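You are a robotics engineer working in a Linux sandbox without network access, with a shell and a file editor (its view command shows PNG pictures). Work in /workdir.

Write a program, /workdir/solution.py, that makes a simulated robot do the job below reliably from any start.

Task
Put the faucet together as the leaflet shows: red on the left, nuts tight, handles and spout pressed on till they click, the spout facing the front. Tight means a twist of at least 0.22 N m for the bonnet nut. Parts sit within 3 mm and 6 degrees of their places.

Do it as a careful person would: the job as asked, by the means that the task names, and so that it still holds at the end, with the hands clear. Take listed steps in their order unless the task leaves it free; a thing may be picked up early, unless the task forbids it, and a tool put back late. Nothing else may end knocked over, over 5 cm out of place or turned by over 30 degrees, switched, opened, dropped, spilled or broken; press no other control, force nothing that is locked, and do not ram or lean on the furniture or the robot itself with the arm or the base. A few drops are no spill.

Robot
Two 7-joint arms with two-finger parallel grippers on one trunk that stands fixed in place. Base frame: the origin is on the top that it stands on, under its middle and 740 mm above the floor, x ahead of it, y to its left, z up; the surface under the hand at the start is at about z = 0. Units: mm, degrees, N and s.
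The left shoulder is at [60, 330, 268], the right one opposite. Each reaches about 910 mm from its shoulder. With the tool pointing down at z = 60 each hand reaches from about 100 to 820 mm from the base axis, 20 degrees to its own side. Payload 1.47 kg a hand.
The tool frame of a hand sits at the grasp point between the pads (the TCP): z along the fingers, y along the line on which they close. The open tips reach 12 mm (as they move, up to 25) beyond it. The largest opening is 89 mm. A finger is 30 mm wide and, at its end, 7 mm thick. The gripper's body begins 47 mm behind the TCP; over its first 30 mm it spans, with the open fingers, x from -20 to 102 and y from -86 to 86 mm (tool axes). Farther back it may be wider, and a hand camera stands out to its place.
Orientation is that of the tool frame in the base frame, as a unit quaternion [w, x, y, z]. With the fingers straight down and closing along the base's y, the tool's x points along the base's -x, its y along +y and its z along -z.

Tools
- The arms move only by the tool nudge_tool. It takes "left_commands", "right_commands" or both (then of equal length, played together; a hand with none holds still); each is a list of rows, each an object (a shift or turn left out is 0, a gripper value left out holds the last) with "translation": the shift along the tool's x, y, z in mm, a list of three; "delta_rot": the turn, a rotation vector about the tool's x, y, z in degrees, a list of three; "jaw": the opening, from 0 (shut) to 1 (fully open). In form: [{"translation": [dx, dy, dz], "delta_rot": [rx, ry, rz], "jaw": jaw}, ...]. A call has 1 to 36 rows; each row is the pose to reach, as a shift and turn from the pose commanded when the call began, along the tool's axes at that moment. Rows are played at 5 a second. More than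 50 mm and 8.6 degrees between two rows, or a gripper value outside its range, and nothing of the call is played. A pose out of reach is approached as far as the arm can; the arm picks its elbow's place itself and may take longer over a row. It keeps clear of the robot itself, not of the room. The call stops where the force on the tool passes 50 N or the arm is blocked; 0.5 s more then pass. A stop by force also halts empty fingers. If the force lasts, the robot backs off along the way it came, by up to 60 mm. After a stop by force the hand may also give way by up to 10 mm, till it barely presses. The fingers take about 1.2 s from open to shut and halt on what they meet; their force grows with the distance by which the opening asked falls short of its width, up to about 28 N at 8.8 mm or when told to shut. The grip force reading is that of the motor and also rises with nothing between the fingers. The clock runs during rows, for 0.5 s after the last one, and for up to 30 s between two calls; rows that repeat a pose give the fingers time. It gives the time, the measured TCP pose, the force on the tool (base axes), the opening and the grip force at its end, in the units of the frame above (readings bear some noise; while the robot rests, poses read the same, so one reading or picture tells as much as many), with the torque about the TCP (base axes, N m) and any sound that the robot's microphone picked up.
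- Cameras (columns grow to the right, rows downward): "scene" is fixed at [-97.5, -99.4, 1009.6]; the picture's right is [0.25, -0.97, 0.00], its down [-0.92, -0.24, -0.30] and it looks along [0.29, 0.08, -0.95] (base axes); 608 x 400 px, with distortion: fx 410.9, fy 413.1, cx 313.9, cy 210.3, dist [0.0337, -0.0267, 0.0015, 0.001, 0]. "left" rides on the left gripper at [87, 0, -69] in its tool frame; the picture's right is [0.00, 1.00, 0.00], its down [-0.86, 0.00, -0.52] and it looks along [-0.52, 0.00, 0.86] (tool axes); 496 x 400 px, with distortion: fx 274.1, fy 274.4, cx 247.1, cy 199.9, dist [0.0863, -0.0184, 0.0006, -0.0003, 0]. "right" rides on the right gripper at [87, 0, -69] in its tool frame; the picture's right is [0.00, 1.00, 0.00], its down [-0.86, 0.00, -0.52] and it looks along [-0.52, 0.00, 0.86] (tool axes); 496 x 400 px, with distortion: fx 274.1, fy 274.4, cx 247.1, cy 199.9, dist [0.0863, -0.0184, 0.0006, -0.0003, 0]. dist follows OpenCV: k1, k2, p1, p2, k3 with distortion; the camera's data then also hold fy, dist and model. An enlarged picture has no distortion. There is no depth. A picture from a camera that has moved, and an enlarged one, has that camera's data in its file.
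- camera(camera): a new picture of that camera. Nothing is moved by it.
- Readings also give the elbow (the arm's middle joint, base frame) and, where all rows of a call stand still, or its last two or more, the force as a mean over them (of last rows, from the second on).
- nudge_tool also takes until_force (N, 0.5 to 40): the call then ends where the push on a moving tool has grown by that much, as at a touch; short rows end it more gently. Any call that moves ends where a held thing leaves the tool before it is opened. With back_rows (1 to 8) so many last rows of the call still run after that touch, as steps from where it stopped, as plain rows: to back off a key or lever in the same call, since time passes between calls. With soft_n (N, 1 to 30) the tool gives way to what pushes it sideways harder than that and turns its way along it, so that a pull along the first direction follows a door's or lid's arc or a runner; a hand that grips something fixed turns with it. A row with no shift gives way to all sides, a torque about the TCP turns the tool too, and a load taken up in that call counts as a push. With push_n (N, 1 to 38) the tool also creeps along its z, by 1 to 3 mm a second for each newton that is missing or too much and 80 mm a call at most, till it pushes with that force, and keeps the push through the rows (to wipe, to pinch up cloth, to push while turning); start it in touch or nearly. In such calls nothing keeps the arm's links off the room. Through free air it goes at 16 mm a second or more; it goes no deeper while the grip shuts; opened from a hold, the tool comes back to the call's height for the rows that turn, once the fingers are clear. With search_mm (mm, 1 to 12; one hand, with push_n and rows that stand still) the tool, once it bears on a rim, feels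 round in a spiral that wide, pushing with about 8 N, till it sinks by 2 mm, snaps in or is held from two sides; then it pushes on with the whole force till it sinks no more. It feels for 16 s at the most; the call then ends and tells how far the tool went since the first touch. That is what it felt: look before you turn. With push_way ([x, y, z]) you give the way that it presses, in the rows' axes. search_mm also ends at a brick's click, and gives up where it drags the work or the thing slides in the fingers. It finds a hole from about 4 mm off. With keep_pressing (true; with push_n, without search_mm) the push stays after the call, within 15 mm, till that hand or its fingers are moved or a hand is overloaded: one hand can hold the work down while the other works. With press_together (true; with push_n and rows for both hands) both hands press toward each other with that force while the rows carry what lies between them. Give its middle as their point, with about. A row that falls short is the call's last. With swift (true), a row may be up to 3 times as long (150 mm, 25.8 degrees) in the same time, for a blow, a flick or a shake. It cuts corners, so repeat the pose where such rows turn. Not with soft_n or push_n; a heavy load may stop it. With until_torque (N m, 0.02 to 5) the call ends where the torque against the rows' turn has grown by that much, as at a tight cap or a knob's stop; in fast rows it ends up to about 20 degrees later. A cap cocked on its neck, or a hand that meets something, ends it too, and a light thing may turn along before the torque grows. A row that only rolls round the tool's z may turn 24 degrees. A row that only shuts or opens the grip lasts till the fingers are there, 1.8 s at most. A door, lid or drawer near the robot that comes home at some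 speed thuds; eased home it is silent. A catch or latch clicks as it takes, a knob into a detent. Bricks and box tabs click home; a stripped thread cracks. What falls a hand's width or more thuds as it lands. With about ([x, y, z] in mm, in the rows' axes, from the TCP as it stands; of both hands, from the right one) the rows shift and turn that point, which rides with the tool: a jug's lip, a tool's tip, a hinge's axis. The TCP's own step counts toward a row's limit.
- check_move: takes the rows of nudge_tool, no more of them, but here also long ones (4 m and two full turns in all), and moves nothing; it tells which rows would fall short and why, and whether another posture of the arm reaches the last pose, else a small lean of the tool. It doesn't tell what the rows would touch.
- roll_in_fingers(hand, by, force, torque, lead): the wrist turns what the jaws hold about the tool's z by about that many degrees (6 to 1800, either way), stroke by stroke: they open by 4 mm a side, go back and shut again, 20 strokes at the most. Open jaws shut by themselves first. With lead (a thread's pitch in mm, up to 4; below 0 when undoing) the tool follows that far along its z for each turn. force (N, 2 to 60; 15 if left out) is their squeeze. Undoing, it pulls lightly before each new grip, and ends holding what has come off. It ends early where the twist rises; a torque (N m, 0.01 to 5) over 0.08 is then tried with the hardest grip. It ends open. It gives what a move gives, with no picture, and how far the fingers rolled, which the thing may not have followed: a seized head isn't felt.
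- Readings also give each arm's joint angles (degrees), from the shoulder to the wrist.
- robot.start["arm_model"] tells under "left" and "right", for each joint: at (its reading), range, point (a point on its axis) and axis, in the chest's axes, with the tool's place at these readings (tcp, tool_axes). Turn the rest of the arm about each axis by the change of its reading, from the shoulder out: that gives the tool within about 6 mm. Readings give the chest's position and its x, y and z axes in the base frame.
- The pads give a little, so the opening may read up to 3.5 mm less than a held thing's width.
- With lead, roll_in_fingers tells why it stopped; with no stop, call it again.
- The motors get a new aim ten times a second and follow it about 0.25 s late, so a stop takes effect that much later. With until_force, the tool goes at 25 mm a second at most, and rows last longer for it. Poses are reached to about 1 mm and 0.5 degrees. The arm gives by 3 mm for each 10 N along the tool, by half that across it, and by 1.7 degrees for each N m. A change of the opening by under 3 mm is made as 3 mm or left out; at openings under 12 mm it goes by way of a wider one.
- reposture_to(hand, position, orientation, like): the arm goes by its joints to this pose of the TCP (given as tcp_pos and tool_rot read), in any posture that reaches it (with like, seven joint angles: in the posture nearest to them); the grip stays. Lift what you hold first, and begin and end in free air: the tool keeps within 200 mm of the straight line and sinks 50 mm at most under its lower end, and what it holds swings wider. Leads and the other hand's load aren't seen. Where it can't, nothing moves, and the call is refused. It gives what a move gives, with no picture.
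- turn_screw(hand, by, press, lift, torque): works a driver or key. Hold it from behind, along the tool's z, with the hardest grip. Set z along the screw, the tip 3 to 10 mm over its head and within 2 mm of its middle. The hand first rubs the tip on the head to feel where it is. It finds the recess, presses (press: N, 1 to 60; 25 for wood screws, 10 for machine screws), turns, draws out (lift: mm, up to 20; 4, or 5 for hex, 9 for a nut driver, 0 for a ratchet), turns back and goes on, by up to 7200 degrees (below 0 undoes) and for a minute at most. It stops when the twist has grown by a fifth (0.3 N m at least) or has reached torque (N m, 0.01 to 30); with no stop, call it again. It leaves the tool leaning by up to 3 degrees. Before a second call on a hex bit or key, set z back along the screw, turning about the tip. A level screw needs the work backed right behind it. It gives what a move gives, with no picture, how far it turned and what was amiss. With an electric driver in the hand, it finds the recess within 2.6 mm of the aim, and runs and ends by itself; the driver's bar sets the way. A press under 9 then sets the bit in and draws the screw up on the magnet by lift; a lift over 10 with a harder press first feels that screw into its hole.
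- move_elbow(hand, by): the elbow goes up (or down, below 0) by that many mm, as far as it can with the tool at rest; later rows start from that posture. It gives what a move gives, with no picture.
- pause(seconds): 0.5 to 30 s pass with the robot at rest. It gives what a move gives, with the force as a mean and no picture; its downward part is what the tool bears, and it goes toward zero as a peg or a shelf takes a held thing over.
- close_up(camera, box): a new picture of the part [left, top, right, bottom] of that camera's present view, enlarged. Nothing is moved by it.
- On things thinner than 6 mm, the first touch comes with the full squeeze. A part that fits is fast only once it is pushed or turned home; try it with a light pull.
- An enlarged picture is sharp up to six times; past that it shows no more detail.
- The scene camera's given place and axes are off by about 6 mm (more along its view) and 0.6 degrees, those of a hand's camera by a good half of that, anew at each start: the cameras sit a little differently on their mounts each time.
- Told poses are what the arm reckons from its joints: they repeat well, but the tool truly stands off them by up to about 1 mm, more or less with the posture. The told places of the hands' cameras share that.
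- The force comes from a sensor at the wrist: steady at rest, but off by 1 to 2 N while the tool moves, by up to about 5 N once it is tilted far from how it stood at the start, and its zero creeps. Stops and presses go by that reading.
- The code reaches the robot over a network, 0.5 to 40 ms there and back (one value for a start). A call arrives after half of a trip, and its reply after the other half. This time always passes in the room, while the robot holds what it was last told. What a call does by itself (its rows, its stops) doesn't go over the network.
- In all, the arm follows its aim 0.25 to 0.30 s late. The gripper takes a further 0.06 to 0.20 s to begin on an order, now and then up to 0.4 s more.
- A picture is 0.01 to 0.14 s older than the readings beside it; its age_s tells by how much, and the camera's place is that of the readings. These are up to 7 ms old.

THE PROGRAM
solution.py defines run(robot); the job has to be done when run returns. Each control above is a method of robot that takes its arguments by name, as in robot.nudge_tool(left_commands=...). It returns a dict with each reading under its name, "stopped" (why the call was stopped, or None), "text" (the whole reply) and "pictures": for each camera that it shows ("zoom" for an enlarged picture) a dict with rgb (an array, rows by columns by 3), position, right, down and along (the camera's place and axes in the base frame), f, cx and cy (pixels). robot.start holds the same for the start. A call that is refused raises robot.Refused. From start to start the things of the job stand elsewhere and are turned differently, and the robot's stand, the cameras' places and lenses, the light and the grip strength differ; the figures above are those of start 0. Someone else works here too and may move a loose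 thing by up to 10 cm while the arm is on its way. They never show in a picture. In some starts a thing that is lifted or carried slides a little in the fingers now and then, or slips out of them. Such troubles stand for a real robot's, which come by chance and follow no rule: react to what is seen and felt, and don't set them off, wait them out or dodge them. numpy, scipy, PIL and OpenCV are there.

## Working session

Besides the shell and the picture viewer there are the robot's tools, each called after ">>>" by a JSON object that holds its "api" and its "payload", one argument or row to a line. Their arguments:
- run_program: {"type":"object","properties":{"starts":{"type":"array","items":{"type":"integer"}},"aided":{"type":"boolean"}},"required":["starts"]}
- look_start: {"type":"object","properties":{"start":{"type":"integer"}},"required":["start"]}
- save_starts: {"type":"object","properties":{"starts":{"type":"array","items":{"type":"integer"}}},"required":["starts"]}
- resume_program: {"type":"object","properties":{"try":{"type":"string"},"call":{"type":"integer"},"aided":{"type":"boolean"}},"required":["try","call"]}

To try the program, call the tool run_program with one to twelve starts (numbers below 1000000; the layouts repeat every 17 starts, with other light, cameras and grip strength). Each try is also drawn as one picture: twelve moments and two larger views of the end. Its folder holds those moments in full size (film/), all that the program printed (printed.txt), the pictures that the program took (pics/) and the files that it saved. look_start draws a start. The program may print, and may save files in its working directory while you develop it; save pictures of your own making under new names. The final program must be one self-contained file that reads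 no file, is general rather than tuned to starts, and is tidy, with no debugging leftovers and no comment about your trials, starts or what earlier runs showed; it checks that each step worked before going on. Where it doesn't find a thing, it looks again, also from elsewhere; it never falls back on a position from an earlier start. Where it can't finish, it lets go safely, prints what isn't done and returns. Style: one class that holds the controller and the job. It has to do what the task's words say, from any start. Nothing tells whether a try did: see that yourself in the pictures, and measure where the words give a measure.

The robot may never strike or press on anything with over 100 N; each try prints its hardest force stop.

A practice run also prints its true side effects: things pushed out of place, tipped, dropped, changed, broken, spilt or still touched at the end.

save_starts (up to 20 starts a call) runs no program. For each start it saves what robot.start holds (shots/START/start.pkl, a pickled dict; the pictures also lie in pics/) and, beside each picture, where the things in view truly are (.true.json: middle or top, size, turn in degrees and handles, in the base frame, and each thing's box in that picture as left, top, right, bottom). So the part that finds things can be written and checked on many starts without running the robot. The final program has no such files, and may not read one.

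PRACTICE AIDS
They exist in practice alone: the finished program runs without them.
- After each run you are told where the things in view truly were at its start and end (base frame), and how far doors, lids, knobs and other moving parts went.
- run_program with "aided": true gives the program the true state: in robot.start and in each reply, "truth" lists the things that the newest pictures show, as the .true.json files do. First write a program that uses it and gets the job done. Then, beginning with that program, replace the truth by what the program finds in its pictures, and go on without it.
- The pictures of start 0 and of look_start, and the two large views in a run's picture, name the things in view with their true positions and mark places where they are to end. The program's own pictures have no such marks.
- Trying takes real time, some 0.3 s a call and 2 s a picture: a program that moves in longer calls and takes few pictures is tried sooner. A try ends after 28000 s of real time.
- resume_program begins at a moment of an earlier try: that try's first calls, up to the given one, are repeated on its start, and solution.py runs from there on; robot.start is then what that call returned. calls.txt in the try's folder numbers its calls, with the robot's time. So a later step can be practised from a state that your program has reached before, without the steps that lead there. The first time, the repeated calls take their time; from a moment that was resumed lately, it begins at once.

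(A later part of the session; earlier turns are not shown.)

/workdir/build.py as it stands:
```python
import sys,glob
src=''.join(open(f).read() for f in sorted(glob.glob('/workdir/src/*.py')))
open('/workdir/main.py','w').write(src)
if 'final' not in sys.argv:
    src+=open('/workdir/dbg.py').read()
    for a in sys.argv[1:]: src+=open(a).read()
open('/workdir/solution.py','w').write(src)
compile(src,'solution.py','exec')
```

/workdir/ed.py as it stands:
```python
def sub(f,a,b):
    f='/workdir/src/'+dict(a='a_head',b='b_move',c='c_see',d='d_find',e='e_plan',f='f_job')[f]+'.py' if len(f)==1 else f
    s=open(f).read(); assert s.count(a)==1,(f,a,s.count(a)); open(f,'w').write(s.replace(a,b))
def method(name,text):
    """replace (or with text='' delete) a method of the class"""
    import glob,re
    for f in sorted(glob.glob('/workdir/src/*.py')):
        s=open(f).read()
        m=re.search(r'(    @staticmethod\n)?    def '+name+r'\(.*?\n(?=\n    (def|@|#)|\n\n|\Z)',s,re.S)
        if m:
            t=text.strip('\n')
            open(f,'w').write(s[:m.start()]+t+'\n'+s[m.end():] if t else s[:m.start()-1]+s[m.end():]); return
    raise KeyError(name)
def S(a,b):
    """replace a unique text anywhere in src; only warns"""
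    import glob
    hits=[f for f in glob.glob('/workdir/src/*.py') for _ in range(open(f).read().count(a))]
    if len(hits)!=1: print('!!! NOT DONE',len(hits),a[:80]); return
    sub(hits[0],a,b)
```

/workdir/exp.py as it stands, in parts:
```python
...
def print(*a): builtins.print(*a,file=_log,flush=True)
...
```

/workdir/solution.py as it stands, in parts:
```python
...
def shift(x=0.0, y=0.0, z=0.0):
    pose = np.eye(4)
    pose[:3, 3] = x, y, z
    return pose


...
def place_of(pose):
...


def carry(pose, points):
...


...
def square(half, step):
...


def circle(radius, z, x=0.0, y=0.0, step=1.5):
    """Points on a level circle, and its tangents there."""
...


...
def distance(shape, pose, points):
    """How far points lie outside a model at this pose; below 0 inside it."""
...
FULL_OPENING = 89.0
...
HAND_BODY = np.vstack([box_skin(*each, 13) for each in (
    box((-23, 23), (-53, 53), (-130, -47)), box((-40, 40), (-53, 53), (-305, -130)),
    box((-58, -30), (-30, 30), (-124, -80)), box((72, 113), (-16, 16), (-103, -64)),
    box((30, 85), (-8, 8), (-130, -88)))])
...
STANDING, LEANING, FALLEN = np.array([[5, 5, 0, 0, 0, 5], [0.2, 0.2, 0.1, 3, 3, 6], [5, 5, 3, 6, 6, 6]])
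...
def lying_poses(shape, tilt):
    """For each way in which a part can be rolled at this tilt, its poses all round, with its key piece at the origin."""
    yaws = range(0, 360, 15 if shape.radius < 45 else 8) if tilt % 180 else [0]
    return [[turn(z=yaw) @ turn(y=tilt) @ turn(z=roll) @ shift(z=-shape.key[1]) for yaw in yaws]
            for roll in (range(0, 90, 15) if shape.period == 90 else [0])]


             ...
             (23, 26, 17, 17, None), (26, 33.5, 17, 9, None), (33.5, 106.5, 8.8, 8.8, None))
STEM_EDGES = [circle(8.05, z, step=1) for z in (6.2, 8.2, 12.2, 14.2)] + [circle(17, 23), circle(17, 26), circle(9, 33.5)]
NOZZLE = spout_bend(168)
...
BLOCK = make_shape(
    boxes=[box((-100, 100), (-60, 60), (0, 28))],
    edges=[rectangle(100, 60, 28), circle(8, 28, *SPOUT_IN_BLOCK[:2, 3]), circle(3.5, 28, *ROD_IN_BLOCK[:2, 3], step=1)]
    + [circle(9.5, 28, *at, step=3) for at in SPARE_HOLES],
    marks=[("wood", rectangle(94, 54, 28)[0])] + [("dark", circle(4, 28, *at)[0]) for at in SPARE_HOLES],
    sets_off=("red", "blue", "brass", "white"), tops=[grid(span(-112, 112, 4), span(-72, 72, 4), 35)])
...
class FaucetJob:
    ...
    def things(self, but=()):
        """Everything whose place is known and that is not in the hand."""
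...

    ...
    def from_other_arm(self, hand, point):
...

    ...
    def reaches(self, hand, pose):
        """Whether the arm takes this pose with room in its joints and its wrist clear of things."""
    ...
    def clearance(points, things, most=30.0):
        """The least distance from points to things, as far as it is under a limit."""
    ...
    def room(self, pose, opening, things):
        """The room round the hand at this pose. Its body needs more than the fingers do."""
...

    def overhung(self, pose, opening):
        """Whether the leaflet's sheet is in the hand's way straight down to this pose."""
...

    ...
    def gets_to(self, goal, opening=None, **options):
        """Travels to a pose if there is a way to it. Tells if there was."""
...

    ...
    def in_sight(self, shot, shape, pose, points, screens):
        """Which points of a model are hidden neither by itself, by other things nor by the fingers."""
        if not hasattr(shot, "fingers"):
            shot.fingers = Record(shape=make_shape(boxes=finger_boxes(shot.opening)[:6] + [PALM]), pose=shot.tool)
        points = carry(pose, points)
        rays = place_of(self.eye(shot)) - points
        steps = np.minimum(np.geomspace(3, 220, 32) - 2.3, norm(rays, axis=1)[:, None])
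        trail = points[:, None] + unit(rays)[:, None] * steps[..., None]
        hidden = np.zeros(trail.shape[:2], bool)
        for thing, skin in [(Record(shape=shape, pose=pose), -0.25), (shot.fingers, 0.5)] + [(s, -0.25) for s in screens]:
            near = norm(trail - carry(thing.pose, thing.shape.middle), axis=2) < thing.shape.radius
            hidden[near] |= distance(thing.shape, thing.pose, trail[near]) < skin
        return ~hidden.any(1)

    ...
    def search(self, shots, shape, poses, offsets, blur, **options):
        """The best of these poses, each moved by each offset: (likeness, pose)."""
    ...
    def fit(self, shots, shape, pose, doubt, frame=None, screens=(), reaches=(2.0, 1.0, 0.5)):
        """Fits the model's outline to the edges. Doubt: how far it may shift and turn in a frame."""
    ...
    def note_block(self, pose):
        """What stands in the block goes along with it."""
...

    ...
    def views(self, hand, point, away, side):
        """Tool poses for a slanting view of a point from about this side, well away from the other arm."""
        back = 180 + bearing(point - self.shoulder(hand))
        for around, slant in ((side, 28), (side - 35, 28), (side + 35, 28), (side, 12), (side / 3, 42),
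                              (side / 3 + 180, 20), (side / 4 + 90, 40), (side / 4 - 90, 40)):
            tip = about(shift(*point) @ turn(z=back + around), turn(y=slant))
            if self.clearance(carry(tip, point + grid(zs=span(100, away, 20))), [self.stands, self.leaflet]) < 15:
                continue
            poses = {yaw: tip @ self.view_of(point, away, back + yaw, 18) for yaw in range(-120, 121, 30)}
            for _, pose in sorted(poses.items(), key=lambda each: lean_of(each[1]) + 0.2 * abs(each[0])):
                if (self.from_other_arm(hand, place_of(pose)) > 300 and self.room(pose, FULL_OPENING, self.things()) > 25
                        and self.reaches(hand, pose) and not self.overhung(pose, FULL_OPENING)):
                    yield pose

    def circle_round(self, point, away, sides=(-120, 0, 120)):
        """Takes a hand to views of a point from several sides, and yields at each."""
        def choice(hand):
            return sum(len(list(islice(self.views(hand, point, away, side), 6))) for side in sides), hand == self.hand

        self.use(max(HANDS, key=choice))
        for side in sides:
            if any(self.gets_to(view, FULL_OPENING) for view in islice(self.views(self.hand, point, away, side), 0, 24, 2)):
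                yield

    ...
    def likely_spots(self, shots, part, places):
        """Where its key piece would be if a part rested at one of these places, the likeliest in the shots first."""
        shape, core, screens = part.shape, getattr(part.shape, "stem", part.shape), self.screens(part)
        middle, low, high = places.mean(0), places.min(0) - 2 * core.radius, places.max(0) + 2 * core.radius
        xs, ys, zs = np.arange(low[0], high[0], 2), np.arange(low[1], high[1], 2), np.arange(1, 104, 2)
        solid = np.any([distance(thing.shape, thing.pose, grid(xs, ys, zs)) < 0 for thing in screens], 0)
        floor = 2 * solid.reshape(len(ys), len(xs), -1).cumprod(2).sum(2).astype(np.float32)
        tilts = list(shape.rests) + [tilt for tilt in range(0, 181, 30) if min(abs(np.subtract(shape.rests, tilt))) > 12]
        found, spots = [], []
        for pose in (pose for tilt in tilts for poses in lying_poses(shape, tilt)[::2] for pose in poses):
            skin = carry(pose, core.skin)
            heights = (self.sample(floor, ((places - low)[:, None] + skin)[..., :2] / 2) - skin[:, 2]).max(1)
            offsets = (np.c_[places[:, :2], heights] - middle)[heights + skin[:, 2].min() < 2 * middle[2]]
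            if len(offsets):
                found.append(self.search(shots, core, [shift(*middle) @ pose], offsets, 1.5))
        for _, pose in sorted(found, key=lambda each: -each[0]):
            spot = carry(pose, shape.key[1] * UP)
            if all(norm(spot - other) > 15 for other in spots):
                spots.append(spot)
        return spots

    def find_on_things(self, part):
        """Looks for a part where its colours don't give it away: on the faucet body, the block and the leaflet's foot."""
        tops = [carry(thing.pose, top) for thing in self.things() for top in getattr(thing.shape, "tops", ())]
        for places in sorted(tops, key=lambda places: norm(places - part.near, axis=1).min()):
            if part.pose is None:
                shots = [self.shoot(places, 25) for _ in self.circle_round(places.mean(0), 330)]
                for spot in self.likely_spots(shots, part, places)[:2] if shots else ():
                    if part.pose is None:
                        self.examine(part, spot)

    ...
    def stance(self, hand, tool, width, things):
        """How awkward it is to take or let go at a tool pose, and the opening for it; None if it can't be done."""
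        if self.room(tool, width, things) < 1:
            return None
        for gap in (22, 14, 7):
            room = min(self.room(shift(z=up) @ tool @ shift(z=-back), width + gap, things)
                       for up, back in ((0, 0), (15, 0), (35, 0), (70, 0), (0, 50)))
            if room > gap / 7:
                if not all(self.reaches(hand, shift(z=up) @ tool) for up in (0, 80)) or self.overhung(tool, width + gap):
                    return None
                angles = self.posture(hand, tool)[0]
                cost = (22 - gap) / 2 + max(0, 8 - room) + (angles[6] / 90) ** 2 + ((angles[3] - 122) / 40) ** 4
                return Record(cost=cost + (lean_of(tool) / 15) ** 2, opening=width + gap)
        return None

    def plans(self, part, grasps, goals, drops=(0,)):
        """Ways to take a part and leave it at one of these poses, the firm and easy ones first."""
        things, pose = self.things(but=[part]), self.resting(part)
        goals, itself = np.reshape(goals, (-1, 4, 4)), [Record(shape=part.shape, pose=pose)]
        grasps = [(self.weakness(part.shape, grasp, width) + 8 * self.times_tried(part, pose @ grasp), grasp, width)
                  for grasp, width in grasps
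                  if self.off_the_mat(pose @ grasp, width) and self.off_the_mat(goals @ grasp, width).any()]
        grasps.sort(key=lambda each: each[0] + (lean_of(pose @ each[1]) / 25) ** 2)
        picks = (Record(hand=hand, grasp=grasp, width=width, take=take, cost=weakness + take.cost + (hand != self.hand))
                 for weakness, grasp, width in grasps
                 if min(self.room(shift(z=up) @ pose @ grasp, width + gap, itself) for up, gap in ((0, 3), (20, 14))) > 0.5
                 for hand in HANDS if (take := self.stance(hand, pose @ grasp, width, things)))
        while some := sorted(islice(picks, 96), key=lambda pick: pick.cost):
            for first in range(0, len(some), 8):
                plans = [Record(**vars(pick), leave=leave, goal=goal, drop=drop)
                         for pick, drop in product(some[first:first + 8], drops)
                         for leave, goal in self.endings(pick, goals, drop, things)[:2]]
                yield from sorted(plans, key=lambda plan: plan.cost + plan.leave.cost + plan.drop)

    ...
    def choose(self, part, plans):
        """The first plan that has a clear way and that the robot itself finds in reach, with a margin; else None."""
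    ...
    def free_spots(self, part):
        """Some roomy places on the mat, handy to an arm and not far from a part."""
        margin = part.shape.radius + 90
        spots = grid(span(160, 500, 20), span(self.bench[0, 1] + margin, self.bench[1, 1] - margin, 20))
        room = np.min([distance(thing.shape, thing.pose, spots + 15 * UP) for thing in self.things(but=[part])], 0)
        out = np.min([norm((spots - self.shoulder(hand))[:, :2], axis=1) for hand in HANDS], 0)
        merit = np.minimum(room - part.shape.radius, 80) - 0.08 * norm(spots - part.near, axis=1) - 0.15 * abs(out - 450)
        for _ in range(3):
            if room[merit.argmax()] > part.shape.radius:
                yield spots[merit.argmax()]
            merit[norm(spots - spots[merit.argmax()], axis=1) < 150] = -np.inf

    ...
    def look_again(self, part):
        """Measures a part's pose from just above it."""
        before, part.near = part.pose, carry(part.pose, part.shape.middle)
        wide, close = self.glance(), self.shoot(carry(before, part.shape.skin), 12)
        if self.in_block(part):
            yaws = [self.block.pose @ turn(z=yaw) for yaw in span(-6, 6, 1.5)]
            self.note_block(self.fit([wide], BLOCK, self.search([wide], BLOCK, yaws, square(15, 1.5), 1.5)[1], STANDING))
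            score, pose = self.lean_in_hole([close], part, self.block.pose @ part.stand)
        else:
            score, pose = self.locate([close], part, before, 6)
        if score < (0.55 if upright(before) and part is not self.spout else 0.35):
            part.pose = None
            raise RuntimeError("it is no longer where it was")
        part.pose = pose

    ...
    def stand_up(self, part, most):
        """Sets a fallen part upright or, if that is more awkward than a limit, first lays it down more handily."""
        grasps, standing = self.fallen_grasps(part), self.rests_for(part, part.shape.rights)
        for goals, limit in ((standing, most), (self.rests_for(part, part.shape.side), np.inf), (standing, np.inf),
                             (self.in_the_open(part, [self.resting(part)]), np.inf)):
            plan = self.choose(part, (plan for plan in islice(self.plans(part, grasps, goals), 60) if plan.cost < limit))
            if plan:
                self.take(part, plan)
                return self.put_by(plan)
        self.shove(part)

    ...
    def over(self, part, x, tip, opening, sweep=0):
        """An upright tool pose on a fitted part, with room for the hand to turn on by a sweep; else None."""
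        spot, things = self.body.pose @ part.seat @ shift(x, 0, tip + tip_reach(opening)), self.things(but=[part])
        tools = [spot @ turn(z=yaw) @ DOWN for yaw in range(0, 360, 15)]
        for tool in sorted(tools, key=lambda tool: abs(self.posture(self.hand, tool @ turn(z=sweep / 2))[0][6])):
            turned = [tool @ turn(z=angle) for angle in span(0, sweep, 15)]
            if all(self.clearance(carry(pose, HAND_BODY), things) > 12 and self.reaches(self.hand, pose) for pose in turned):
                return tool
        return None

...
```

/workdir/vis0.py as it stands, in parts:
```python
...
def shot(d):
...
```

```bash
cd /workdir && cat > e2.py <<'E'
from ed import *
S('''"""For each way in which a part can be rolled at this tilt, its poses all round, with its key piece at the origin."""''',
  '''"""For each roll of a part at this tilt, its poses all round, with its key piece at the origin."""''')
S('''STEM_EDGES = [circle(8.05, z, step=1) for z in (6.2, 8.2, 12.2, 14.2)] + [circle(17, 23), circle(17, 26), circle(9, 33.5)]''',
  '''STEM_EDGES = ([circle(8.05, z, step=1) for z in (6.2, 8.2, 12.2, 14.2)]
              + [circle(17, 23), circle(17, 26), circle(9, 33.5)])''')
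S('''        for thing, skin in [(Record(shape=shape, pose=pose), -0.25), (shot.fingers, 0.5)] + [(s, -0.25) for s in screens]:
            near = norm(trail - carry(thing.pose, thing.shape.middle), axis=2) < thing.shape.radius
            hidden[near] |= distance(thing.shape, thing.pose, trail[near]) < skin
''','''        for thing in [Record(shape=shape, pose=pose), shot.fingers, *screens]:
            near = norm(trail - carry(thing.pose, thing.shape.middle), axis=2) < thing.shape.radius
            hidden[near] |= distance(thing.shape, thing.pose, trail[near]) < (0.5 if thing is shot.fingers else -0.25)
''')
S('''                if (self.from_other_arm(hand, place_of(pose)) > 300 and self.room(pose, FULL_OPENING, self.things()) > 25
                        and self.reaches(hand, pose) and not self.overhung(pose, FULL_OPENING)):
''','''                if (self.from_other_arm(hand, place_of(pose)) > 300
                        and self.room(pose, FULL_OPENING, self.things()) > 25
                        and self.reaches(hand, pose) and not self.overhung(pose, FULL_OPENING)):
''')
S('''            if any(self.gets_to(view, FULL_OPENING) for view in islice(self.views(self.hand, point, away, side), 0, 24, 2)):
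''','''            views = islice(self.views(self.hand, point, away, side), 0, 24, 2)
            if any(self.gets_to(view, FULL_OPENING) for view in views):
''')
S('''        tilts = list(shape.rests) + [tilt for tilt in range(0, 181, 30) if min(abs(np.subtract(shape.rests, tilt))) > 12]
''','''        tilts = [*shape.rests, *(tilt for tilt in range(0, 181, 30) if min(abs(np.subtract(shape.rests, tilt))) > 12)]
''')
S('''"""Looks for a part where its colours don't give it away: on the faucet body, the block and the leaflet's foot."""''',
  '''"""Looks for a part where its colours don't stand out: on the faucet body, the block, the leaflet's foot."""''')
S('''                if not all(self.reaches(hand, shift(z=up) @ tool) for up in (0, 80)) or self.overhung(tool, width + gap):
''','''                in_reach = all(self.reaches(hand, shift(z=up) @ tool) for up in (0, 80))
                if not in_reach or self.overhung(tool, width + gap):
''')
S('''                 if min(self.room(shift(z=up) @ pose @ grasp, width + gap, itself) for up, gap in ((0, 3), (20, 14))) > 0.5
''','''                 if self.room(pose @ grasp, width + 3, itself) > 0.5
                 and self.room(shift(z=20) @ pose @ grasp, width + 14, itself) > 0.5
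''')
S('''        merit = np.minimum(room - part.shape.radius, 80) - 0.08 * norm(spots - part.near, axis=1) - 0.15 * abs(out - 450)
''','''        far = 0.08 * norm(spots - part.near, axis=1) + 0.15 * abs(out - 450)
        merit = np.minimum(room - part.shape.radius, 80) - far
''')
S('''            self.note_block(self.fit([wide], BLOCK, self.search([wide], BLOCK, yaws, square(15, 1.5), 1.5)[1], STANDING))
''','''            block = self.search([wide], BLOCK, yaws, square(15, 1.5), 1.5)[1]
            self.note_block(self.fit([wide], BLOCK, block, STANDING))
''')
S('''            plan = self.choose(part, (plan for plan in islice(self.plans(part, grasps, goals), 60) if plan.cost < limit))
''','''            plans = islice(self.plans(part, grasps, goals), 60)
            plan = self.choose(part, (plan for plan in plans if plan.cost < limit))
''')
S('''            if all(self.clearance(carry(pose, HAND_BODY), things) > 12 and self.reaches(self.hand, pose) for pose in turned):
''','''            if all(self.clearance(carry(pose, HAND_BODY), things) > 12 and self.reaches(self.hand, pose)
                   for pose in turned):
''')
E
python3 e2.py && python3 build.py final && awk 'length>120{print FNR": "length}' solution.py; python3 build.py; python3 -c "
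for n in range(60,80): print(n,n%17,end='; ')"
```

```text
60 9; 61 10; 62 11; 63 12; 64 13; 65 14; 66 15; 67 16; 68 0; 69 1; 70 2; 71 3; 72 4; 73 5; 74 6; 75 7; 76 8; 77 9; 78 10; 79 11; 
```

>>> {"api": "run_program", "payload": {
  "starts": [60,61,62,63,64,65,68,69,73,75]
}}

```text
start 60: the program ran to its end; ended at 1461 s after 884 calls; force stops 0; side effects: none; picture: runs/030_start60/film.png
truly, at the start (base frame, mm): hot cartridge middle [442.0, -30.0, 12.0], turned -36.0 degrees; trim bell middle [260.0, -515.0, 18.0], turned -112.0 degrees; cold cartridge middle [286.0, -157.0, 28.0], turned -171.0 degrees; spout collar middle [557.0, -331.0, 12.0], turned 22.0 degrees; lift rod middle [335.0, 228.0, 66.0], turned -62.0 degrees; bonnet nut middle [222.0, -317.0, 7.0], turned -48.0 degrees; hot handle middle [436.0, -501.0, 16.0], turned -157.0 degrees; bonnet nut middle [295.0, -382.0, 7.0], turned -17.0 degrees; cold handle middle [405.0, -348.0, 16.0], turned -81.0 degrees; faucet spout middle [415.0, -29.0, 20.0], turned 47.0 degrees; leaflet middle [633.0, -46.0, 133.0], turned -90.0 degrees; drilled block middle [391.0, 182.0, 14.0], turned -62.0 degrees
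truly, at the end (base frame, mm): hot cartridge middle [370.0, -99.0, 73.0], turned -32.0 degrees; trim bell middle [370.0, -201.0, 62.0], turned -8.0 degrees; cold cartridge middle [370.0, -201.0, 73.0], turned -141.0 degrees; trim bell middle [370.0, -99.0, 62.0], turned 77.0 degrees; spout collar middle [362.0, -149.0, 56.0], turned 91.0 degrees; lift rod middle [392.0, -148.0, 104.0], turned -60.0 degrees; hot handle middle [370.0, -99.0, 101.0], turned -90.0 degrees; cold handle middle [370.0, -201.0, 101.0], turned -90.0 degrees; faucet spout middle [324.0, -151.0, 125.0], turned -89.0 degrees
The faucet is put together.

start 61: the program ran to its end; ended at 1195 s after 712 calls; force stops 0; side effects: none; picture: runs/030_start61/film.png
truly, at the start (base frame, mm): hot cartridge middle [282.0, 128.0, 28.0], turned 58.0 degrees; cold cartridge middle [187.0, 96.0, 28.0], turned -158.0 degrees; trim bell middle [186.0, -27.0, 18.0], turned 98.0 degrees; spout collar middle [322.0, -324.0, 12.0], turned -34.0 degrees; lift rod middle [284.0, 376.0, 66.0], turned -106.0 degrees; bonnet nut middle [315.0, -97.0, 7.0], turned -97.0 degrees; hot handle middle [539.0, -216.0, 16.0], turned -74.0 degrees; bonnet nut middle [325.0, -188.0, 7.0], turned -57.0 degrees; cold handle middle [477.0, -65.0, 16.0], turned -87.0 degrees; faucet spout middle [276.0, 266.0, 84.0], turned -106.0 degrees; leaflet middle [638.0, 79.0, 133.0], turned -95.0 degrees; drilled block middle [292.0, 303.0, 14.0], turned -106.0 degrees
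truly, at the end (base frame, mm): hot cartridge middle [370.0, 101.0, 73.0], turned 58.0 degrees; trim bell middle [370.0, 101.0, 62.0], turned -81.0 degrees; trim bell middle [370.0, -2.0, 62.0], turned 113.0 degrees; spout collar middle [363.0, 50.0, 56.0], turned 40.0 degrees; lift rod middle [391.0, 49.0, 104.0], turned -135.0 degrees; bonnet nut middle [370.0, -1.0, 68.0], turned -66.0 degrees; hot handle middle [370.0, 101.0, 101.0], turned 0.0 degrees; bonnet nut middle [370.0, 101.0, 68.0], turned -27.0 degrees; cold handle middle [370.0, -1.0, 101.0], turned -180.0 degrees; faucet spout middle [324.0, 51.0, 125.0], turned -92.0 degrees
The faucet is put together.

start 62: the program ran to its end; ended at 1521 s after 875 calls; force stops 0; side effects: none; picture: runs/030_start62/film.png
truly, at the start (base frame, mm): hot cartridge middle [473.0, 349.0, 28.0], turned -152.0 degrees; trim bell middle [581.0, -219.0, 18.0], turned -176.0 degrees; cold cartridge middle [274.0, 97.0, 28.0], turned 44.0 degrees; trim bell middle [347.0, -323.0, 18.0], turned -4.0 degrees; spout collar middle [181.0, -304.0, 12.0], turned 5.0 degrees; lift rod middle [323.0, 413.0, 66.0], turned -90.0 degrees; bonnet nut middle [259.0, -120.0, 7.0], turned -92.0 degrees; hot handle middle [448.0, -251.0, 16.0], turned -93.0 degrees; bonnet nut middle [235.0, -226.0, 7.0], turned -128.0 degrees; cold handle middle [396.0, -147.0, 16.0], turned -81.0 degrees; faucet spout middle [407.0, 148.0, 41.0], turned -163.0 degrees; leaflet middle [614.0, 62.0, 133.0], turned -83.0 degrees; drilled block middle [355.0, 341.0, 14.0], turned -90.0 degrees
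truly, at the end (base frame, mm): hot cartridge middle [370.0, 101.0, 73.0], turned 178.0 degrees; trim bell middle [371.0, -1.0, 62.0], turned -56.0 degrees; trim bell middle [370.0, 101.0, 62.0], turned 55.0 degrees; spout collar middle [363.0, 49.0, 56.0], turned 89.0 degrees; lift rod middle [393.0, 50.0, 104.0], turned -117.0 degrees; hot handle middle [370.0, 101.0, 101.0], turned 0.0 degrees; cold handle middle [370.0, -1.0, 101.0], turned -1.0 degrees; faucet spout middle [324.0, 49.0, 125.0], turned -88.0 degrees
spout: a move ended early: stopped in row 10 (left hand): the held thing left the tool; the commanded pose is now the measured one
cold bonnet nut: it is no longer where it was
The faucet is put together.

start 63: the program ran to its end; ended at 1166 s after 650 calls; force stops 0; side effects: none; picture: runs/030_start63/film.png
truly, at the start (base frame, mm): hot cartridge middle [279.0, 154.0, 28.0], turned 163.0 degrees; trim bell middle [161.0, 55.0, 18.0], turned -125.0 degrees; cold cartridge middle [252.0, 203.0, 28.0], turned -27.0 degrees; trim bell middle [456.0, -138.0, 18.0], turned -160.0 degrees; spout collar middle [182.0, -73.0, 12.0], turned -96.0 degrees; lift rod middle [421.0, 383.0, 66.0], turned -86.0 degrees; bonnet nut middle [333.0, -192.0, 7.0], turned 67.0 degrees; hot handle middle [349.0, -303.0, 16.0], turned -69.0 degrees; bonnet nut middle [256.0, -247.0, 7.0], turned -106.0 degrees; cold handle middle [404.0, -215.0, 16.0], turned 83.0 degrees; faucet spout middle [451.0, 277.0, 84.0], turned -86.0 degrees; drilled block middle [453.0, 317.0, 14.0], turned -86.0 degrees; leaflet middle [637.0, 110.0, 133.0], turned -89.0 degrees
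truly, at the end (base frame, mm): trim bell middle [370.0, -1.0, 62.0], turned -140.0 degrees; trim bell middle [371.0, 101.0, 62.0], turned -175.0 degrees; spout collar middle [363.0, 49.0, 56.0], turned -85.0 degrees; lift rod middle [390.0, 51.0, 104.0], turned -105.0 degrees; hot handle middle [370.0, 101.0, 101.0], turned 0.0 degrees; cold handle middle [370.0, -1.0, 101.0], turned -180.0 degrees; faucet spout middle [324.0, 48.0, 125.0], turned -88.0 degrees
The faucet is put together.

start 64: the program ran to its end; ended at 1505 s after 1012 calls; force stops 0; side effects: none; picture: runs/030_start64/film.png
truly, at the start (base frame, mm): hot cartridge middle [184.0, 246.0, 28.0], turned 72.0 degrees; trim bell middle [86.0, -198.0, 18.0], turned -160.0 degrees; cold cartridge middle [69.0, 218.0, 28.0], turned -155.0 degrees; trim bell middle [141.0, 49.0, 18.0], turned -43.0 degrees; spout collar middle [180.0, 151.0, 12.0], turned 137.0 degrees; lift rod middle [260.0, 482.0, 66.0], turned -74.0 degrees; bonnet nut middle [292.0, -67.0, 7.0], turned -94.0 degrees; hot handle middle [383.0, -236.0, 16.0], turned -74.0 degrees; bonnet nut middle [272.0, -137.0, 7.0], turned -150.0 degrees; cold handle middle [363.0, -145.0, 16.0], turned -47.0 degrees; faucet spout middle [373.0, 373.0, 28.0], turned -13.0 degrees; leaflet middle [595.0, 170.0, 133.0], turned -93.0 degrees; drilled block middle [305.0, 424.0, 14.0], turned -74.0 degrees
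truly, at the end (base frame, mm): trim bell middle [321.0, 49.0, 62.0], turned 125.0 degrees; trim bell middle [319.0, 150.0, 62.0], turned -134.0 degrees; spout collar middle [314.0, 100.0, 56.0], turned 139.0 degrees; lift rod middle [341.0, 98.0, 104.0], turned -119.0 degrees; hot handle middle [320.0, 151.0, 101.0], turned 0.0 degrees; cold handle middle [320.0, 49.0, 101.0], turned 0.0 degrees; faucet spout middle [274.0, 99.0, 125.0], turned -89.0 degrees
The faucet is put together.

start 65: the program ran to its end; ended at 1231 s after 712 calls; force stops 0; side effects: none; picture: runs/030_start65/film.png
truly, at the start (base frame, mm): hot cartridge middle [220.0, 38.0, 28.0], turned -2.0 degrees; trim bell middle [395.0, -123.0, 18.0], turned 59.0 degrees; cold cartridge middle [111.0, 32.0, 28.0], turned -29.0 degrees; trim bell middle [446.0, -400.0, 18.0], turned 164.0 degrees; spout collar middle [484.0, -187.0, 12.0], turned 7.0 degrees; bonnet nut middle [247.0, -178.0, 7.0], turned -99.0 degrees; hot handle middle [320.0, -325.0, 16.0], turned -98.0 degrees; bonnet nut middle [163.0, -228.0, 7.0], turned -106.0 degrees; cold handle middle [394.0, -216.0, 16.0], turned -4.0 degrees; faucet spout middle [312.0, 265.0, 84.0], turned -76.0 degrees; leaflet middle [605.0, 105.0, 133.0], turned -85.0 degrees; drilled block middle [307.0, 305.0, 14.0], turned -76.0 degrees
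truly, at the end (base frame, mm): trim bell middle [319.0, 50.0, 62.0], turned 59.0 degrees; trim bell middle [320.0, -52.0, 62.0], turned -121.0 degrees; spout collar middle [313.0, 1.0, 56.0], turned 61.0 degrees; lift rod middle [340.0, 1.0, 104.0], turned -90.0 degrees; bonnet nut middle [320.0, -51.0, 68.0], turned -82.0 degrees; hot handle middle [320.0, 51.0, 101.0], turned 0.0 degrees; cold handle middle [320.0, -51.0, 101.0], turned 90.0 degrees; faucet spout middle [274.0, 1.0, 125.0], turned -92.0 degrees
hot bonnet nut: a move ended early: out of reach
spout collar: it is not in the fingers
The faucet is put together.

start 68: the program ran to its end; ended at 1276 s after 778 calls; force stops 0; side effects: none; picture: runs/030_start68/film.png
truly, at the start (base frame, mm): hot cartridge middle [284.0, -5.0, 28.0], turned 160.0 degrees; trim bell middle [217.0, 51.0, 18.0], turned -128.0 degrees; cold cartridge middle [161.0, 274.0, 28.0], turned 174.0 degrees; trim bell middle [240.0, -87.0, 18.0], turned -48.0 degrees; spout collar middle [430.0, -221.0, 12.0], turned -44.0 degrees; lift rod middle [327.0, 302.0, 66.0], turned -72.0 degrees; bonnet nut middle [257.0, -159.0, 7.0], turned -119.0 degrees; hot handle middle [369.0, -370.0, 16.0], turned -88.0 degrees; bonnet nut middle [137.0, -233.0, 7.0], turned -98.0 degrees; cold handle middle [344.0, -281.0, 16.0], turned -123.0 degrees; faucet spout middle [382.0, 207.0, 84.0], turned -72.0 degrees; leaflet middle [602.0, -75.0, 133.0], turned -87.0 degrees; drilled block middle [375.0, 246.0, 14.0], turned -72.0 degrees
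truly, at the end (base frame, mm): hot cartridge middle [370.0, 1.0, 73.0], turned 145.0 degrees; trim bell middle [371.0, -101.0, 62.0], turned -128.0 degrees; trim bell middle [370.0, 0.0, 62.0], turned -47.0 degrees; spout collar middle [363.0, -50.0, 56.0], turned 17.0 degrees; lift rod middle [396.0, -51.0, 104.0], turned -75.0 degrees; bonnet nut middle [370.0, 1.0, 68.0], turned -100.0 degrees; hot handle middle [370.0, 1.0, 101.0], turned 0.0 degrees; cold handle middle [370.0, -101.0, 101.0], turned -90.0 degrees; faucet spout middle [324.0, -49.0, 125.0], turned -92.0 degrees; head cover middle [405.0, 1002.0, 50.0], turned -90.0 degrees
The faucet is put together.

start 69: the program ran to its end; ended at 1251 s after 781 calls; force stops 0; side effects: none; picture: runs/030_start69/film.png
truly, at the start (base frame, mm): hot cartridge middle [161.0, 191.0, 28.0], turned -126.0 degrees; trim bell middle [508.0, -142.0, 18.0], turned 11.0 degrees; cold cartridge middle [278.0, 162.0, 28.0], turned -174.0 degrees; trim bell middle [238.0, -99.0, 18.0], turned -57.0 degrees; spout collar middle [391.0, -484.0, 12.0], turned -23.0 degrees; lift rod middle [398.0, 244.0, 66.0], turned -79.0 degrees; bonnet nut middle [223.0, -342.0, 7.0], turned -115.0 degrees; hot handle middle [362.0, -407.0, 16.0], turned -89.0 degrees; cold handle middle [508.0, -365.0, 16.0], turned -85.0 degrees; faucet spout middle [440.0, 142.0, 84.0], turned -79.0 degrees; drilled block middle [438.0, 182.0, 14.0], turned -79.0 degrees; leaflet middle [671.0, -138.0, 133.0], turned -90.0 degrees
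truly, at the end (base frame, mm): trim bell middle [369.0, -202.0, 62.0], turned 41.0 degrees; trim bell middle [370.0, -98.0, 62.0], turned -58.0 degrees; spout collar middle [362.0, -150.0, 56.0], turned 88.0 degrees; lift rod middle [391.0, -148.0, 104.0], turned -76.0 degrees; hot handle middle [370.0, -99.0, 101.0], turned -90.0 degrees; cold handle middle [370.0, -201.0, 101.0], turned 0.0 degrees; faucet spout middle [324.0, -149.0, 125.0], turned -92.0 degrees
hot bonnet nut: it is no longer where it was
The faucet is put together.

start 73: the program ran to its end; ended at 1268 s after 730 calls; force stops 0; side effects: none; picture: runs/030_start73/film.png
truly, at the start (base frame, mm): hot cartridge middle [224.0, 58.0, 28.0], turned 104.0 degrees; trim bell middle [425.0, -8.0, 18.0], turned -170.0 degrees; cold cartridge middle [419.0, 278.0, 28.0], turned 7.0 degrees; spout collar middle [509.0, -361.0, 12.0], turned -164.0 degrees; lift rod middle [194.0, 376.0, 66.0], turned -66.0 degrees; bonnet nut middle [342.0, -234.0, 7.0], turned -89.0 degrees; hot handle middle [384.0, -332.0, 16.0], turned -150.0 degrees; bonnet nut middle [122.0, -188.0, 7.0], turned 133.0 degrees; cold handle middle [478.0, -203.0, 16.0], turned -90.0 degrees; faucet spout middle [258.0, 287.0, 84.0], turned -66.0 degrees; leaflet middle [592.0, 89.0, 133.0], turned -86.0 degrees; drilled block middle [247.0, 326.0, 14.0], turned -66.0 degrees
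truly, at the end (base frame, mm): trim bell middle [321.0, 50.0, 62.0], turned 175.0 degrees; cold cartridge middle [320.0, -51.0, 73.0], turned -38.0 degrees; trim bell middle [320.0, -52.0, 62.0], turned -73.0 degrees; spout collar middle [313.0, 1.0, 56.0], turned -96.0 degrees; lift rod middle [343.0, 0.0, 104.0], turned -89.0 degrees; hot handle middle [320.0, 51.0, 101.0], turned -90.0 degrees; cold handle middle [320.0, -51.0, 101.0], turned 0.0 degrees; faucet spout middle [274.0, -2.0, 125.0], turned -87.0 degrees
The faucet is put together.

start 75: the program ran to its end; ended at 1648 s after 928 calls; force stops 0; side effects: none; picture: runs/030_start75/film.png
truly, at the start (base frame, mm): hot cartridge middle [465.0, -241.0, 28.0], turned -5.0 degrees; trim bell middle [361.0, -614.0, 18.0], turned 125.0 degrees; cold cartridge middle [209.0, -79.0, 28.0], turned -103.0 degrees; trim bell middle [286.0, -708.0, 18.0], turned -22.0 degrees; spout collar middle [230.0, -305.0, 12.0], turned 83.0 degrees; lift rod middle [358.0, 137.0, 66.0], turned -105.0 degrees; bonnet nut middle [191.0, -405.0, 7.0], turned -78.0 degrees; hot handle middle [490.0, -541.0, 16.0], turned 14.0 degrees; bonnet nut middle [251.0, -460.0, 7.0], turned -103.0 degrees; cold handle middle [478.0, -352.0, 16.0], turned -80.0 degrees; faucet spout middle [396.0, -120.0, 13.0], turned -175.0 degrees; drilled block middle [367.0, 64.0, 14.0], turned -105.0 degrees; leaflet middle [658.0, -357.0, 133.0], turned -86.0 degrees
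truly, at the end (base frame, mm): hot cartridge middle [370.0, -199.0, 73.0], turned 10.0 degrees; trim bell middle [371.0, -199.0, 62.0], turned -131.0 degrees; trim bell middle [370.0, -300.0, 62.0], turned 98.0 degrees; spout collar middle [364.0, -250.0, 56.0], turned 103.0 degrees; lift rod middle [393.0, -247.0, 104.0], turned -131.0 degrees; hot handle middle [370.0, -199.0, 101.0], turned 0.0 degrees; cold handle middle [370.0, -301.0, 101.0], turned -90.0 degrees; faucet spout middle [324.0, -250.0, 125.0], turned -90.0 degrees
cold cartridge: a move ended early: stopped in row 10 (right hand): the held thing left the tool; the commanded pose is now the measured one
spout collar: a move ended early: stopped in row 4 (left hand): the held thing left the tool; the commanded pose is now the measured one
The faucet is put together.
```

```bash
cd /workdir && cp -r src src_030 && for n in 60 61 62 63 64 65 68 69 73 75; do echo "== $n"; grep -h "^ calibrate" runs/030_start$n/log.txt | sed 's/.*\] \[/   body [/' | tr '\n' ' '; echo; grep -h "^ measure \(spout \[\|lift\)\|look_in_hand \(spout \[\|lift\)\|look_at_grip \(spout \[\|lift\)" runs/030_start$n/log.txt | cut -c1-110; done
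```

```text
== 60
   body [370.0,-149.7,0.0][0.0,0.0,-0.0] (28.3s)    body [369.9,-149.0,0.0][0.0,0.0,-0.1] (27.2s) 
 look_in_hand spout [-48.5,0.4,-52.2][50.1,10.8,80.3] (4.5s)
 look_at_grip spout [-41.4,-0.2,-154.4][-0.0,1.1,-0.0] (2.7s)
 look_in_hand spout [-41.6,-0.4,-153.1][-0.1,1.0,-0.5] (2.7s)
 measure spout [0.2,0.5,0.0][0.4,3.4,-1.4] (10.8s)
 measure spout [-0.2,0.0,0.0][-0.1,1.0,0.1] (10.2s)
 look_at_grip lift rod [0.0,0.1,-124.5][-1.4,1.2,135.0] (1.8s)
 look_in_hand lift rod [0.6,0.2,-125.5][-1.3,1.1,135.0] (1.8s)
 measure lift rod [-1.2,-1.0,0.1][-2.2,-1.0,-4.1] (11.5s)
== 61
   body [369.1,50.3,0.0][0.0,0.0,0.1] (28.0s)    body [368.9,50.3,0.0][0.0,0.0,-0.1] (29.8s) 
 look_at_grip spout [-40.9,-0.3,-154.6][-0.1,-0.1,-0.0] (3.5s)
 look_in_hand spout [-41.4,-0.2,-153.2][-0.0,0.2,0.0] (3.2s)
 measure spout [-0.3,-0.1,0.1][-0.1,3.1,0.9] (12.4s)
 measure spout [-0.5,0.1,-0.1][0.2,0.3,-1.5] (11.7s)
 look_at_grip lift rod [0.3,-0.0,-124.7][-0.8,-0.2,60.0] (2.0s)
 look_in_hand lift rod [1.0,0.2,-125.1][-0.9,-0.4,60.0] (2.3s)
 measure lift rod [0.1,0.1,0.0][0.9,-2.0,2.5] (20.6s)
== 62
   body [370.4,50.0,0.0][0.0,0.0,-0.3] (27.6s)    body [370.3,50.4,0.0][0.0,0.0,0.1] (27.2s) 
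 look_in_hand spout [-47.3,-1.1,-69.5][46.0,-22.7,110.9] (4.7s)
 look_at_grip spout [-43.1,1.2,-155.3][0.3,0.4,0.0] (2.9s)
 look_in_hand spout [-44.6,0.6,-153.6][0.3,1.2,0.3] (3.1s)
 measure spout [-0.1,0.5,0.1][0.1,3.0,-0.3] (10.7s)
 measure spout [-0.1,0.5,-0.1][0.1,0.3,1.4] (11.4s)
 look_at_grip lift rod [-0.1,-0.8,-124.6][-1.5,-0.2,75.0] (2.1s)
 look_in_hand lift rod [1.4,-0.4,-126.1][-1.5,-0.3,75.0] (1.9s)
 measure lift rod [0.1,-0.8,-0.2][-0.3,0.1,-4.4] (12.1s)
== 63
   body [370.3,50.6,0.0][0.0,0.0,0.1] (28.8s)    body [370.0,49.9,0.0][0.0,0.0,0.1] (29.7s) 
 look_at_grip spout [-41.3,-0.5,-154.9][-0.3,0.6,-0.0] (3.7s)
 look_in_hand spout [-41.4,-0.9,-153.5][-0.2,0.4,-0.3] (3.7s)
 measure spout [0.2,0.5,0.1][-0.3,3.1,0.9] (12.2s)
 measure spout [-0.2,-0.2,-0.1][-0.4,0.5,1.2] (12.4s)
 look_at_grip lift rod [0.5,-0.8,-124.7][-1.5,0.3,90.0] (2.1s)
 look_in_hand lift rod [1.4,-0.3,-125.5][-1.7,0.3,90.0] (2.1s)
 measure lift rod [1.0,-0.4,0.0][-1.1,-3.3,-3.1] (11.5s)
== 64
   body [319.2,100.0,0.0][0.0,0.0,-0.0] (32.6s)    body [320.4,100.3,0.0][0.0,0.0,-0.0] (25.3s) 
 look_in_hand spout [-50.8,-1.7,-93.2][39.1,-6.4,98.5] (5.7s)
 look_in_hand spout [-51.1,-1.6,-93.5][39.0,-6.7,98.8] (5.3s)
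 look_at_grip spout [-42.3,1.7,-154.5][0.5,0.8,0.0] (3.0s)
 look_in_hand spout [-42.7,2.0,-152.9][0.6,0.9,0.4] (3.2s)
 measure spout [-0.8,-0.2,0.1][0.0,3.3,-1.0] (10.8s)
 measure spout [-0.1,-0.1,-0.1][-0.4,0.2,0.3] (12.0s)
 look_at_grip lift rod [0.7,-0.9,-124.6][-1.4,0.3,75.0] (1.8s)
 look_in_hand lift rod [1.2,-0.4,-124.9][-1.4,0.1,75.0] (1.8s)
 measure lift rod [0.7,0.3,0.1][1.8,-2.0,0.5] (10.6s)
== 65
   body [320.0,0.1,0.0][0.0,0.0,0.1] (27.3s)    body [320.4,0.4,0.0][0.0,0.0,-0.1] (29.3s) 
 look_at_grip spout [-41.8,0.1,-154.2][0.1,-0.3,-0.0] (2.8s)
 look_in_hand spout [-42.1,0.0,-152.5][0.1,0.1,-0.1] (3.2s)
 measure spout [-0.4,-0.2,0.1][0.0,3.6,0.2] (12.6s)
 measure spout [-0.2,-0.1,-0.1][0.2,0.3,-1.4] (13.0s)
 look_at_grip lift rod [0.3,0.2,-124.1][-1.2,0.2,105.0] (2.3s)
 look_in_hand lift rod [0.7,0.1,-124.5][-1.4,0.2,105.0] (3.2s)
 measure lift rod [0.5,-0.3,-0.1][-0.8,-3.2,-0.4] (12.8s)
== 68
   body [369.5,-50.1,0.0][0.0,0.0,0.1] (28.4s)    body [369.6,-50.3,0.0][0.0,0.0,-0.0] (26.8s) 
 look_at_grip spout [-41.4,0.0,-154.4][-0.0,1.1,-0.0] (4.1s)
 look_in_hand spout [-41.8,0.4,-152.7][0.1,0.9,0.2] (3.5s)
 measure spout [0.2,-0.4,0.0][-0.0,3.1,0.2] (22.2s)
 measure spout [-0.0,0.0,-0.0][-0.0,0.0,-1.6] (14.0s)
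 look_at_grip lift rod [0.2,0.8,-124.7][-1.3,0.5,120.0] (2.0s)
 look_in_hand lift rod [0.5,0.5,-125.0][-1.1,0.6,120.0] (2.5s)
 measure lift rod [-2.0,0.6,0.0][1.5,3.8,0.6] (13.6s)
== 69
   body [370.1,-149.8,0.0][0.0,0.0,-0.1] (29.3s)    body [370.3,-149.8,0.0][0.0,0.0,-0.0] (25.9s) 
 look_at_grip spout [-41.7,0.4,-154.7][0.2,0.8,0.0] (3.2s)
 look_in_hand spout [-41.6,0.2,-152.8][0.2,0.5,0.4] (4.1s)
 measure spout [-0.4,-0.4,0.1][0.0,3.6,0.4] (14.7s)
 measure spout [-0.4,-0.1,-0.1][0.3,0.5,-0.7] (20.2s)
 look_at_grip lift rod [0.1,0.4,-123.6][-1.4,0.6,120.0] (2.2s)
 look_in_hand lift rod [0.0,-0.1,-124.1][-1.3,0.7,120.0] (3.1s)
 measure lift rod [0.7,-0.7,0.3][-2.3,-2.5,1.4] (11.6s)
== 73
   body [320.4,-0.0,0.0][0.0,0.0,-0.1] (31.0s)    body [318.7,-0.3,0.0][0.0,0.0,0.1] (26.1s) 
 look_at_grip spout [-43.5,-0.5,-154.0][-0.1,1.1,-0.0] (3.5s)
 look_in_hand spout [-44.1,-0.2,-152.6][-0.2,1.6,-0.5] (2.9s)
 measure spout [-0.5,0.1,0.2][-0.4,3.4,0.0] (11.7s)
 measure spout [-0.2,-0.0,-0.1][0.1,0.2,4.0] (12.1s)
 look_at_grip lift rod [-32.9,0.1,-123.3][12.9,-0.0,90.0] (2.7s)
 look_in_hand lift rod [-32.9,-0.3,-123.4][12.9,0.1,90.0] (2.0s)
 measure lift rod [-0.8,-0.6,-0.5][-0.1,0.2,1.2] (12.3s)
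== 75
   body [370.0,-249.5,0.0][0.0,0.0,-0.1] (30.6s)    body [369.8,-250.0,0.0][0.0,0.0,-0.1] (30.2s) 
 look_in_hand spout [-36.2,0.2,-56.1][-49.4,-0.1,-90.0] (5.9s)
 look_in_hand spout [-36.4,0.1,-55.7][-49.7,-0.2,-89.9] (4.4s)
 look_in_hand spout [-36.4,-0.0,-55.3][-49.7,-0.0,-89.7] (4.3s)
 look_in_hand spout [-36.2,0.2,-55.1][-49.7,0.1,-89.5] (4.0s)
 look_in_hand spout [-36.5,0.1,-55.1][-50.0,0.1,-89.5] (5.0s)
 look_at_grip spout [-41.0,-0.2,-154.8][-0.2,0.4,-0.0] (2.7s)
 look_in_hand spout [-32.8,0.0,-159.6][-0.1,-3.1,0.2] (2.9s)
 measure spout [-0.4,-1.3,0.1][-0.4,3.2,1.8] (11.5s)
 measure spout [-0.3,-0.8,-0.2][-0.3,0.1,0.5] (12.9s)
 look_at_grip lift rod [-0.3,-0.7,-124.9][-0.4,0.4,30.0] (2.0s)
 look_in_hand lift rod [1.8,-1.3,-129.1][-1.0,0.1,30.0] (2.0s)
 measure lift rod [0.3,-1.2,0.1][-3.6,0.1,0.3] (12.1s)
```

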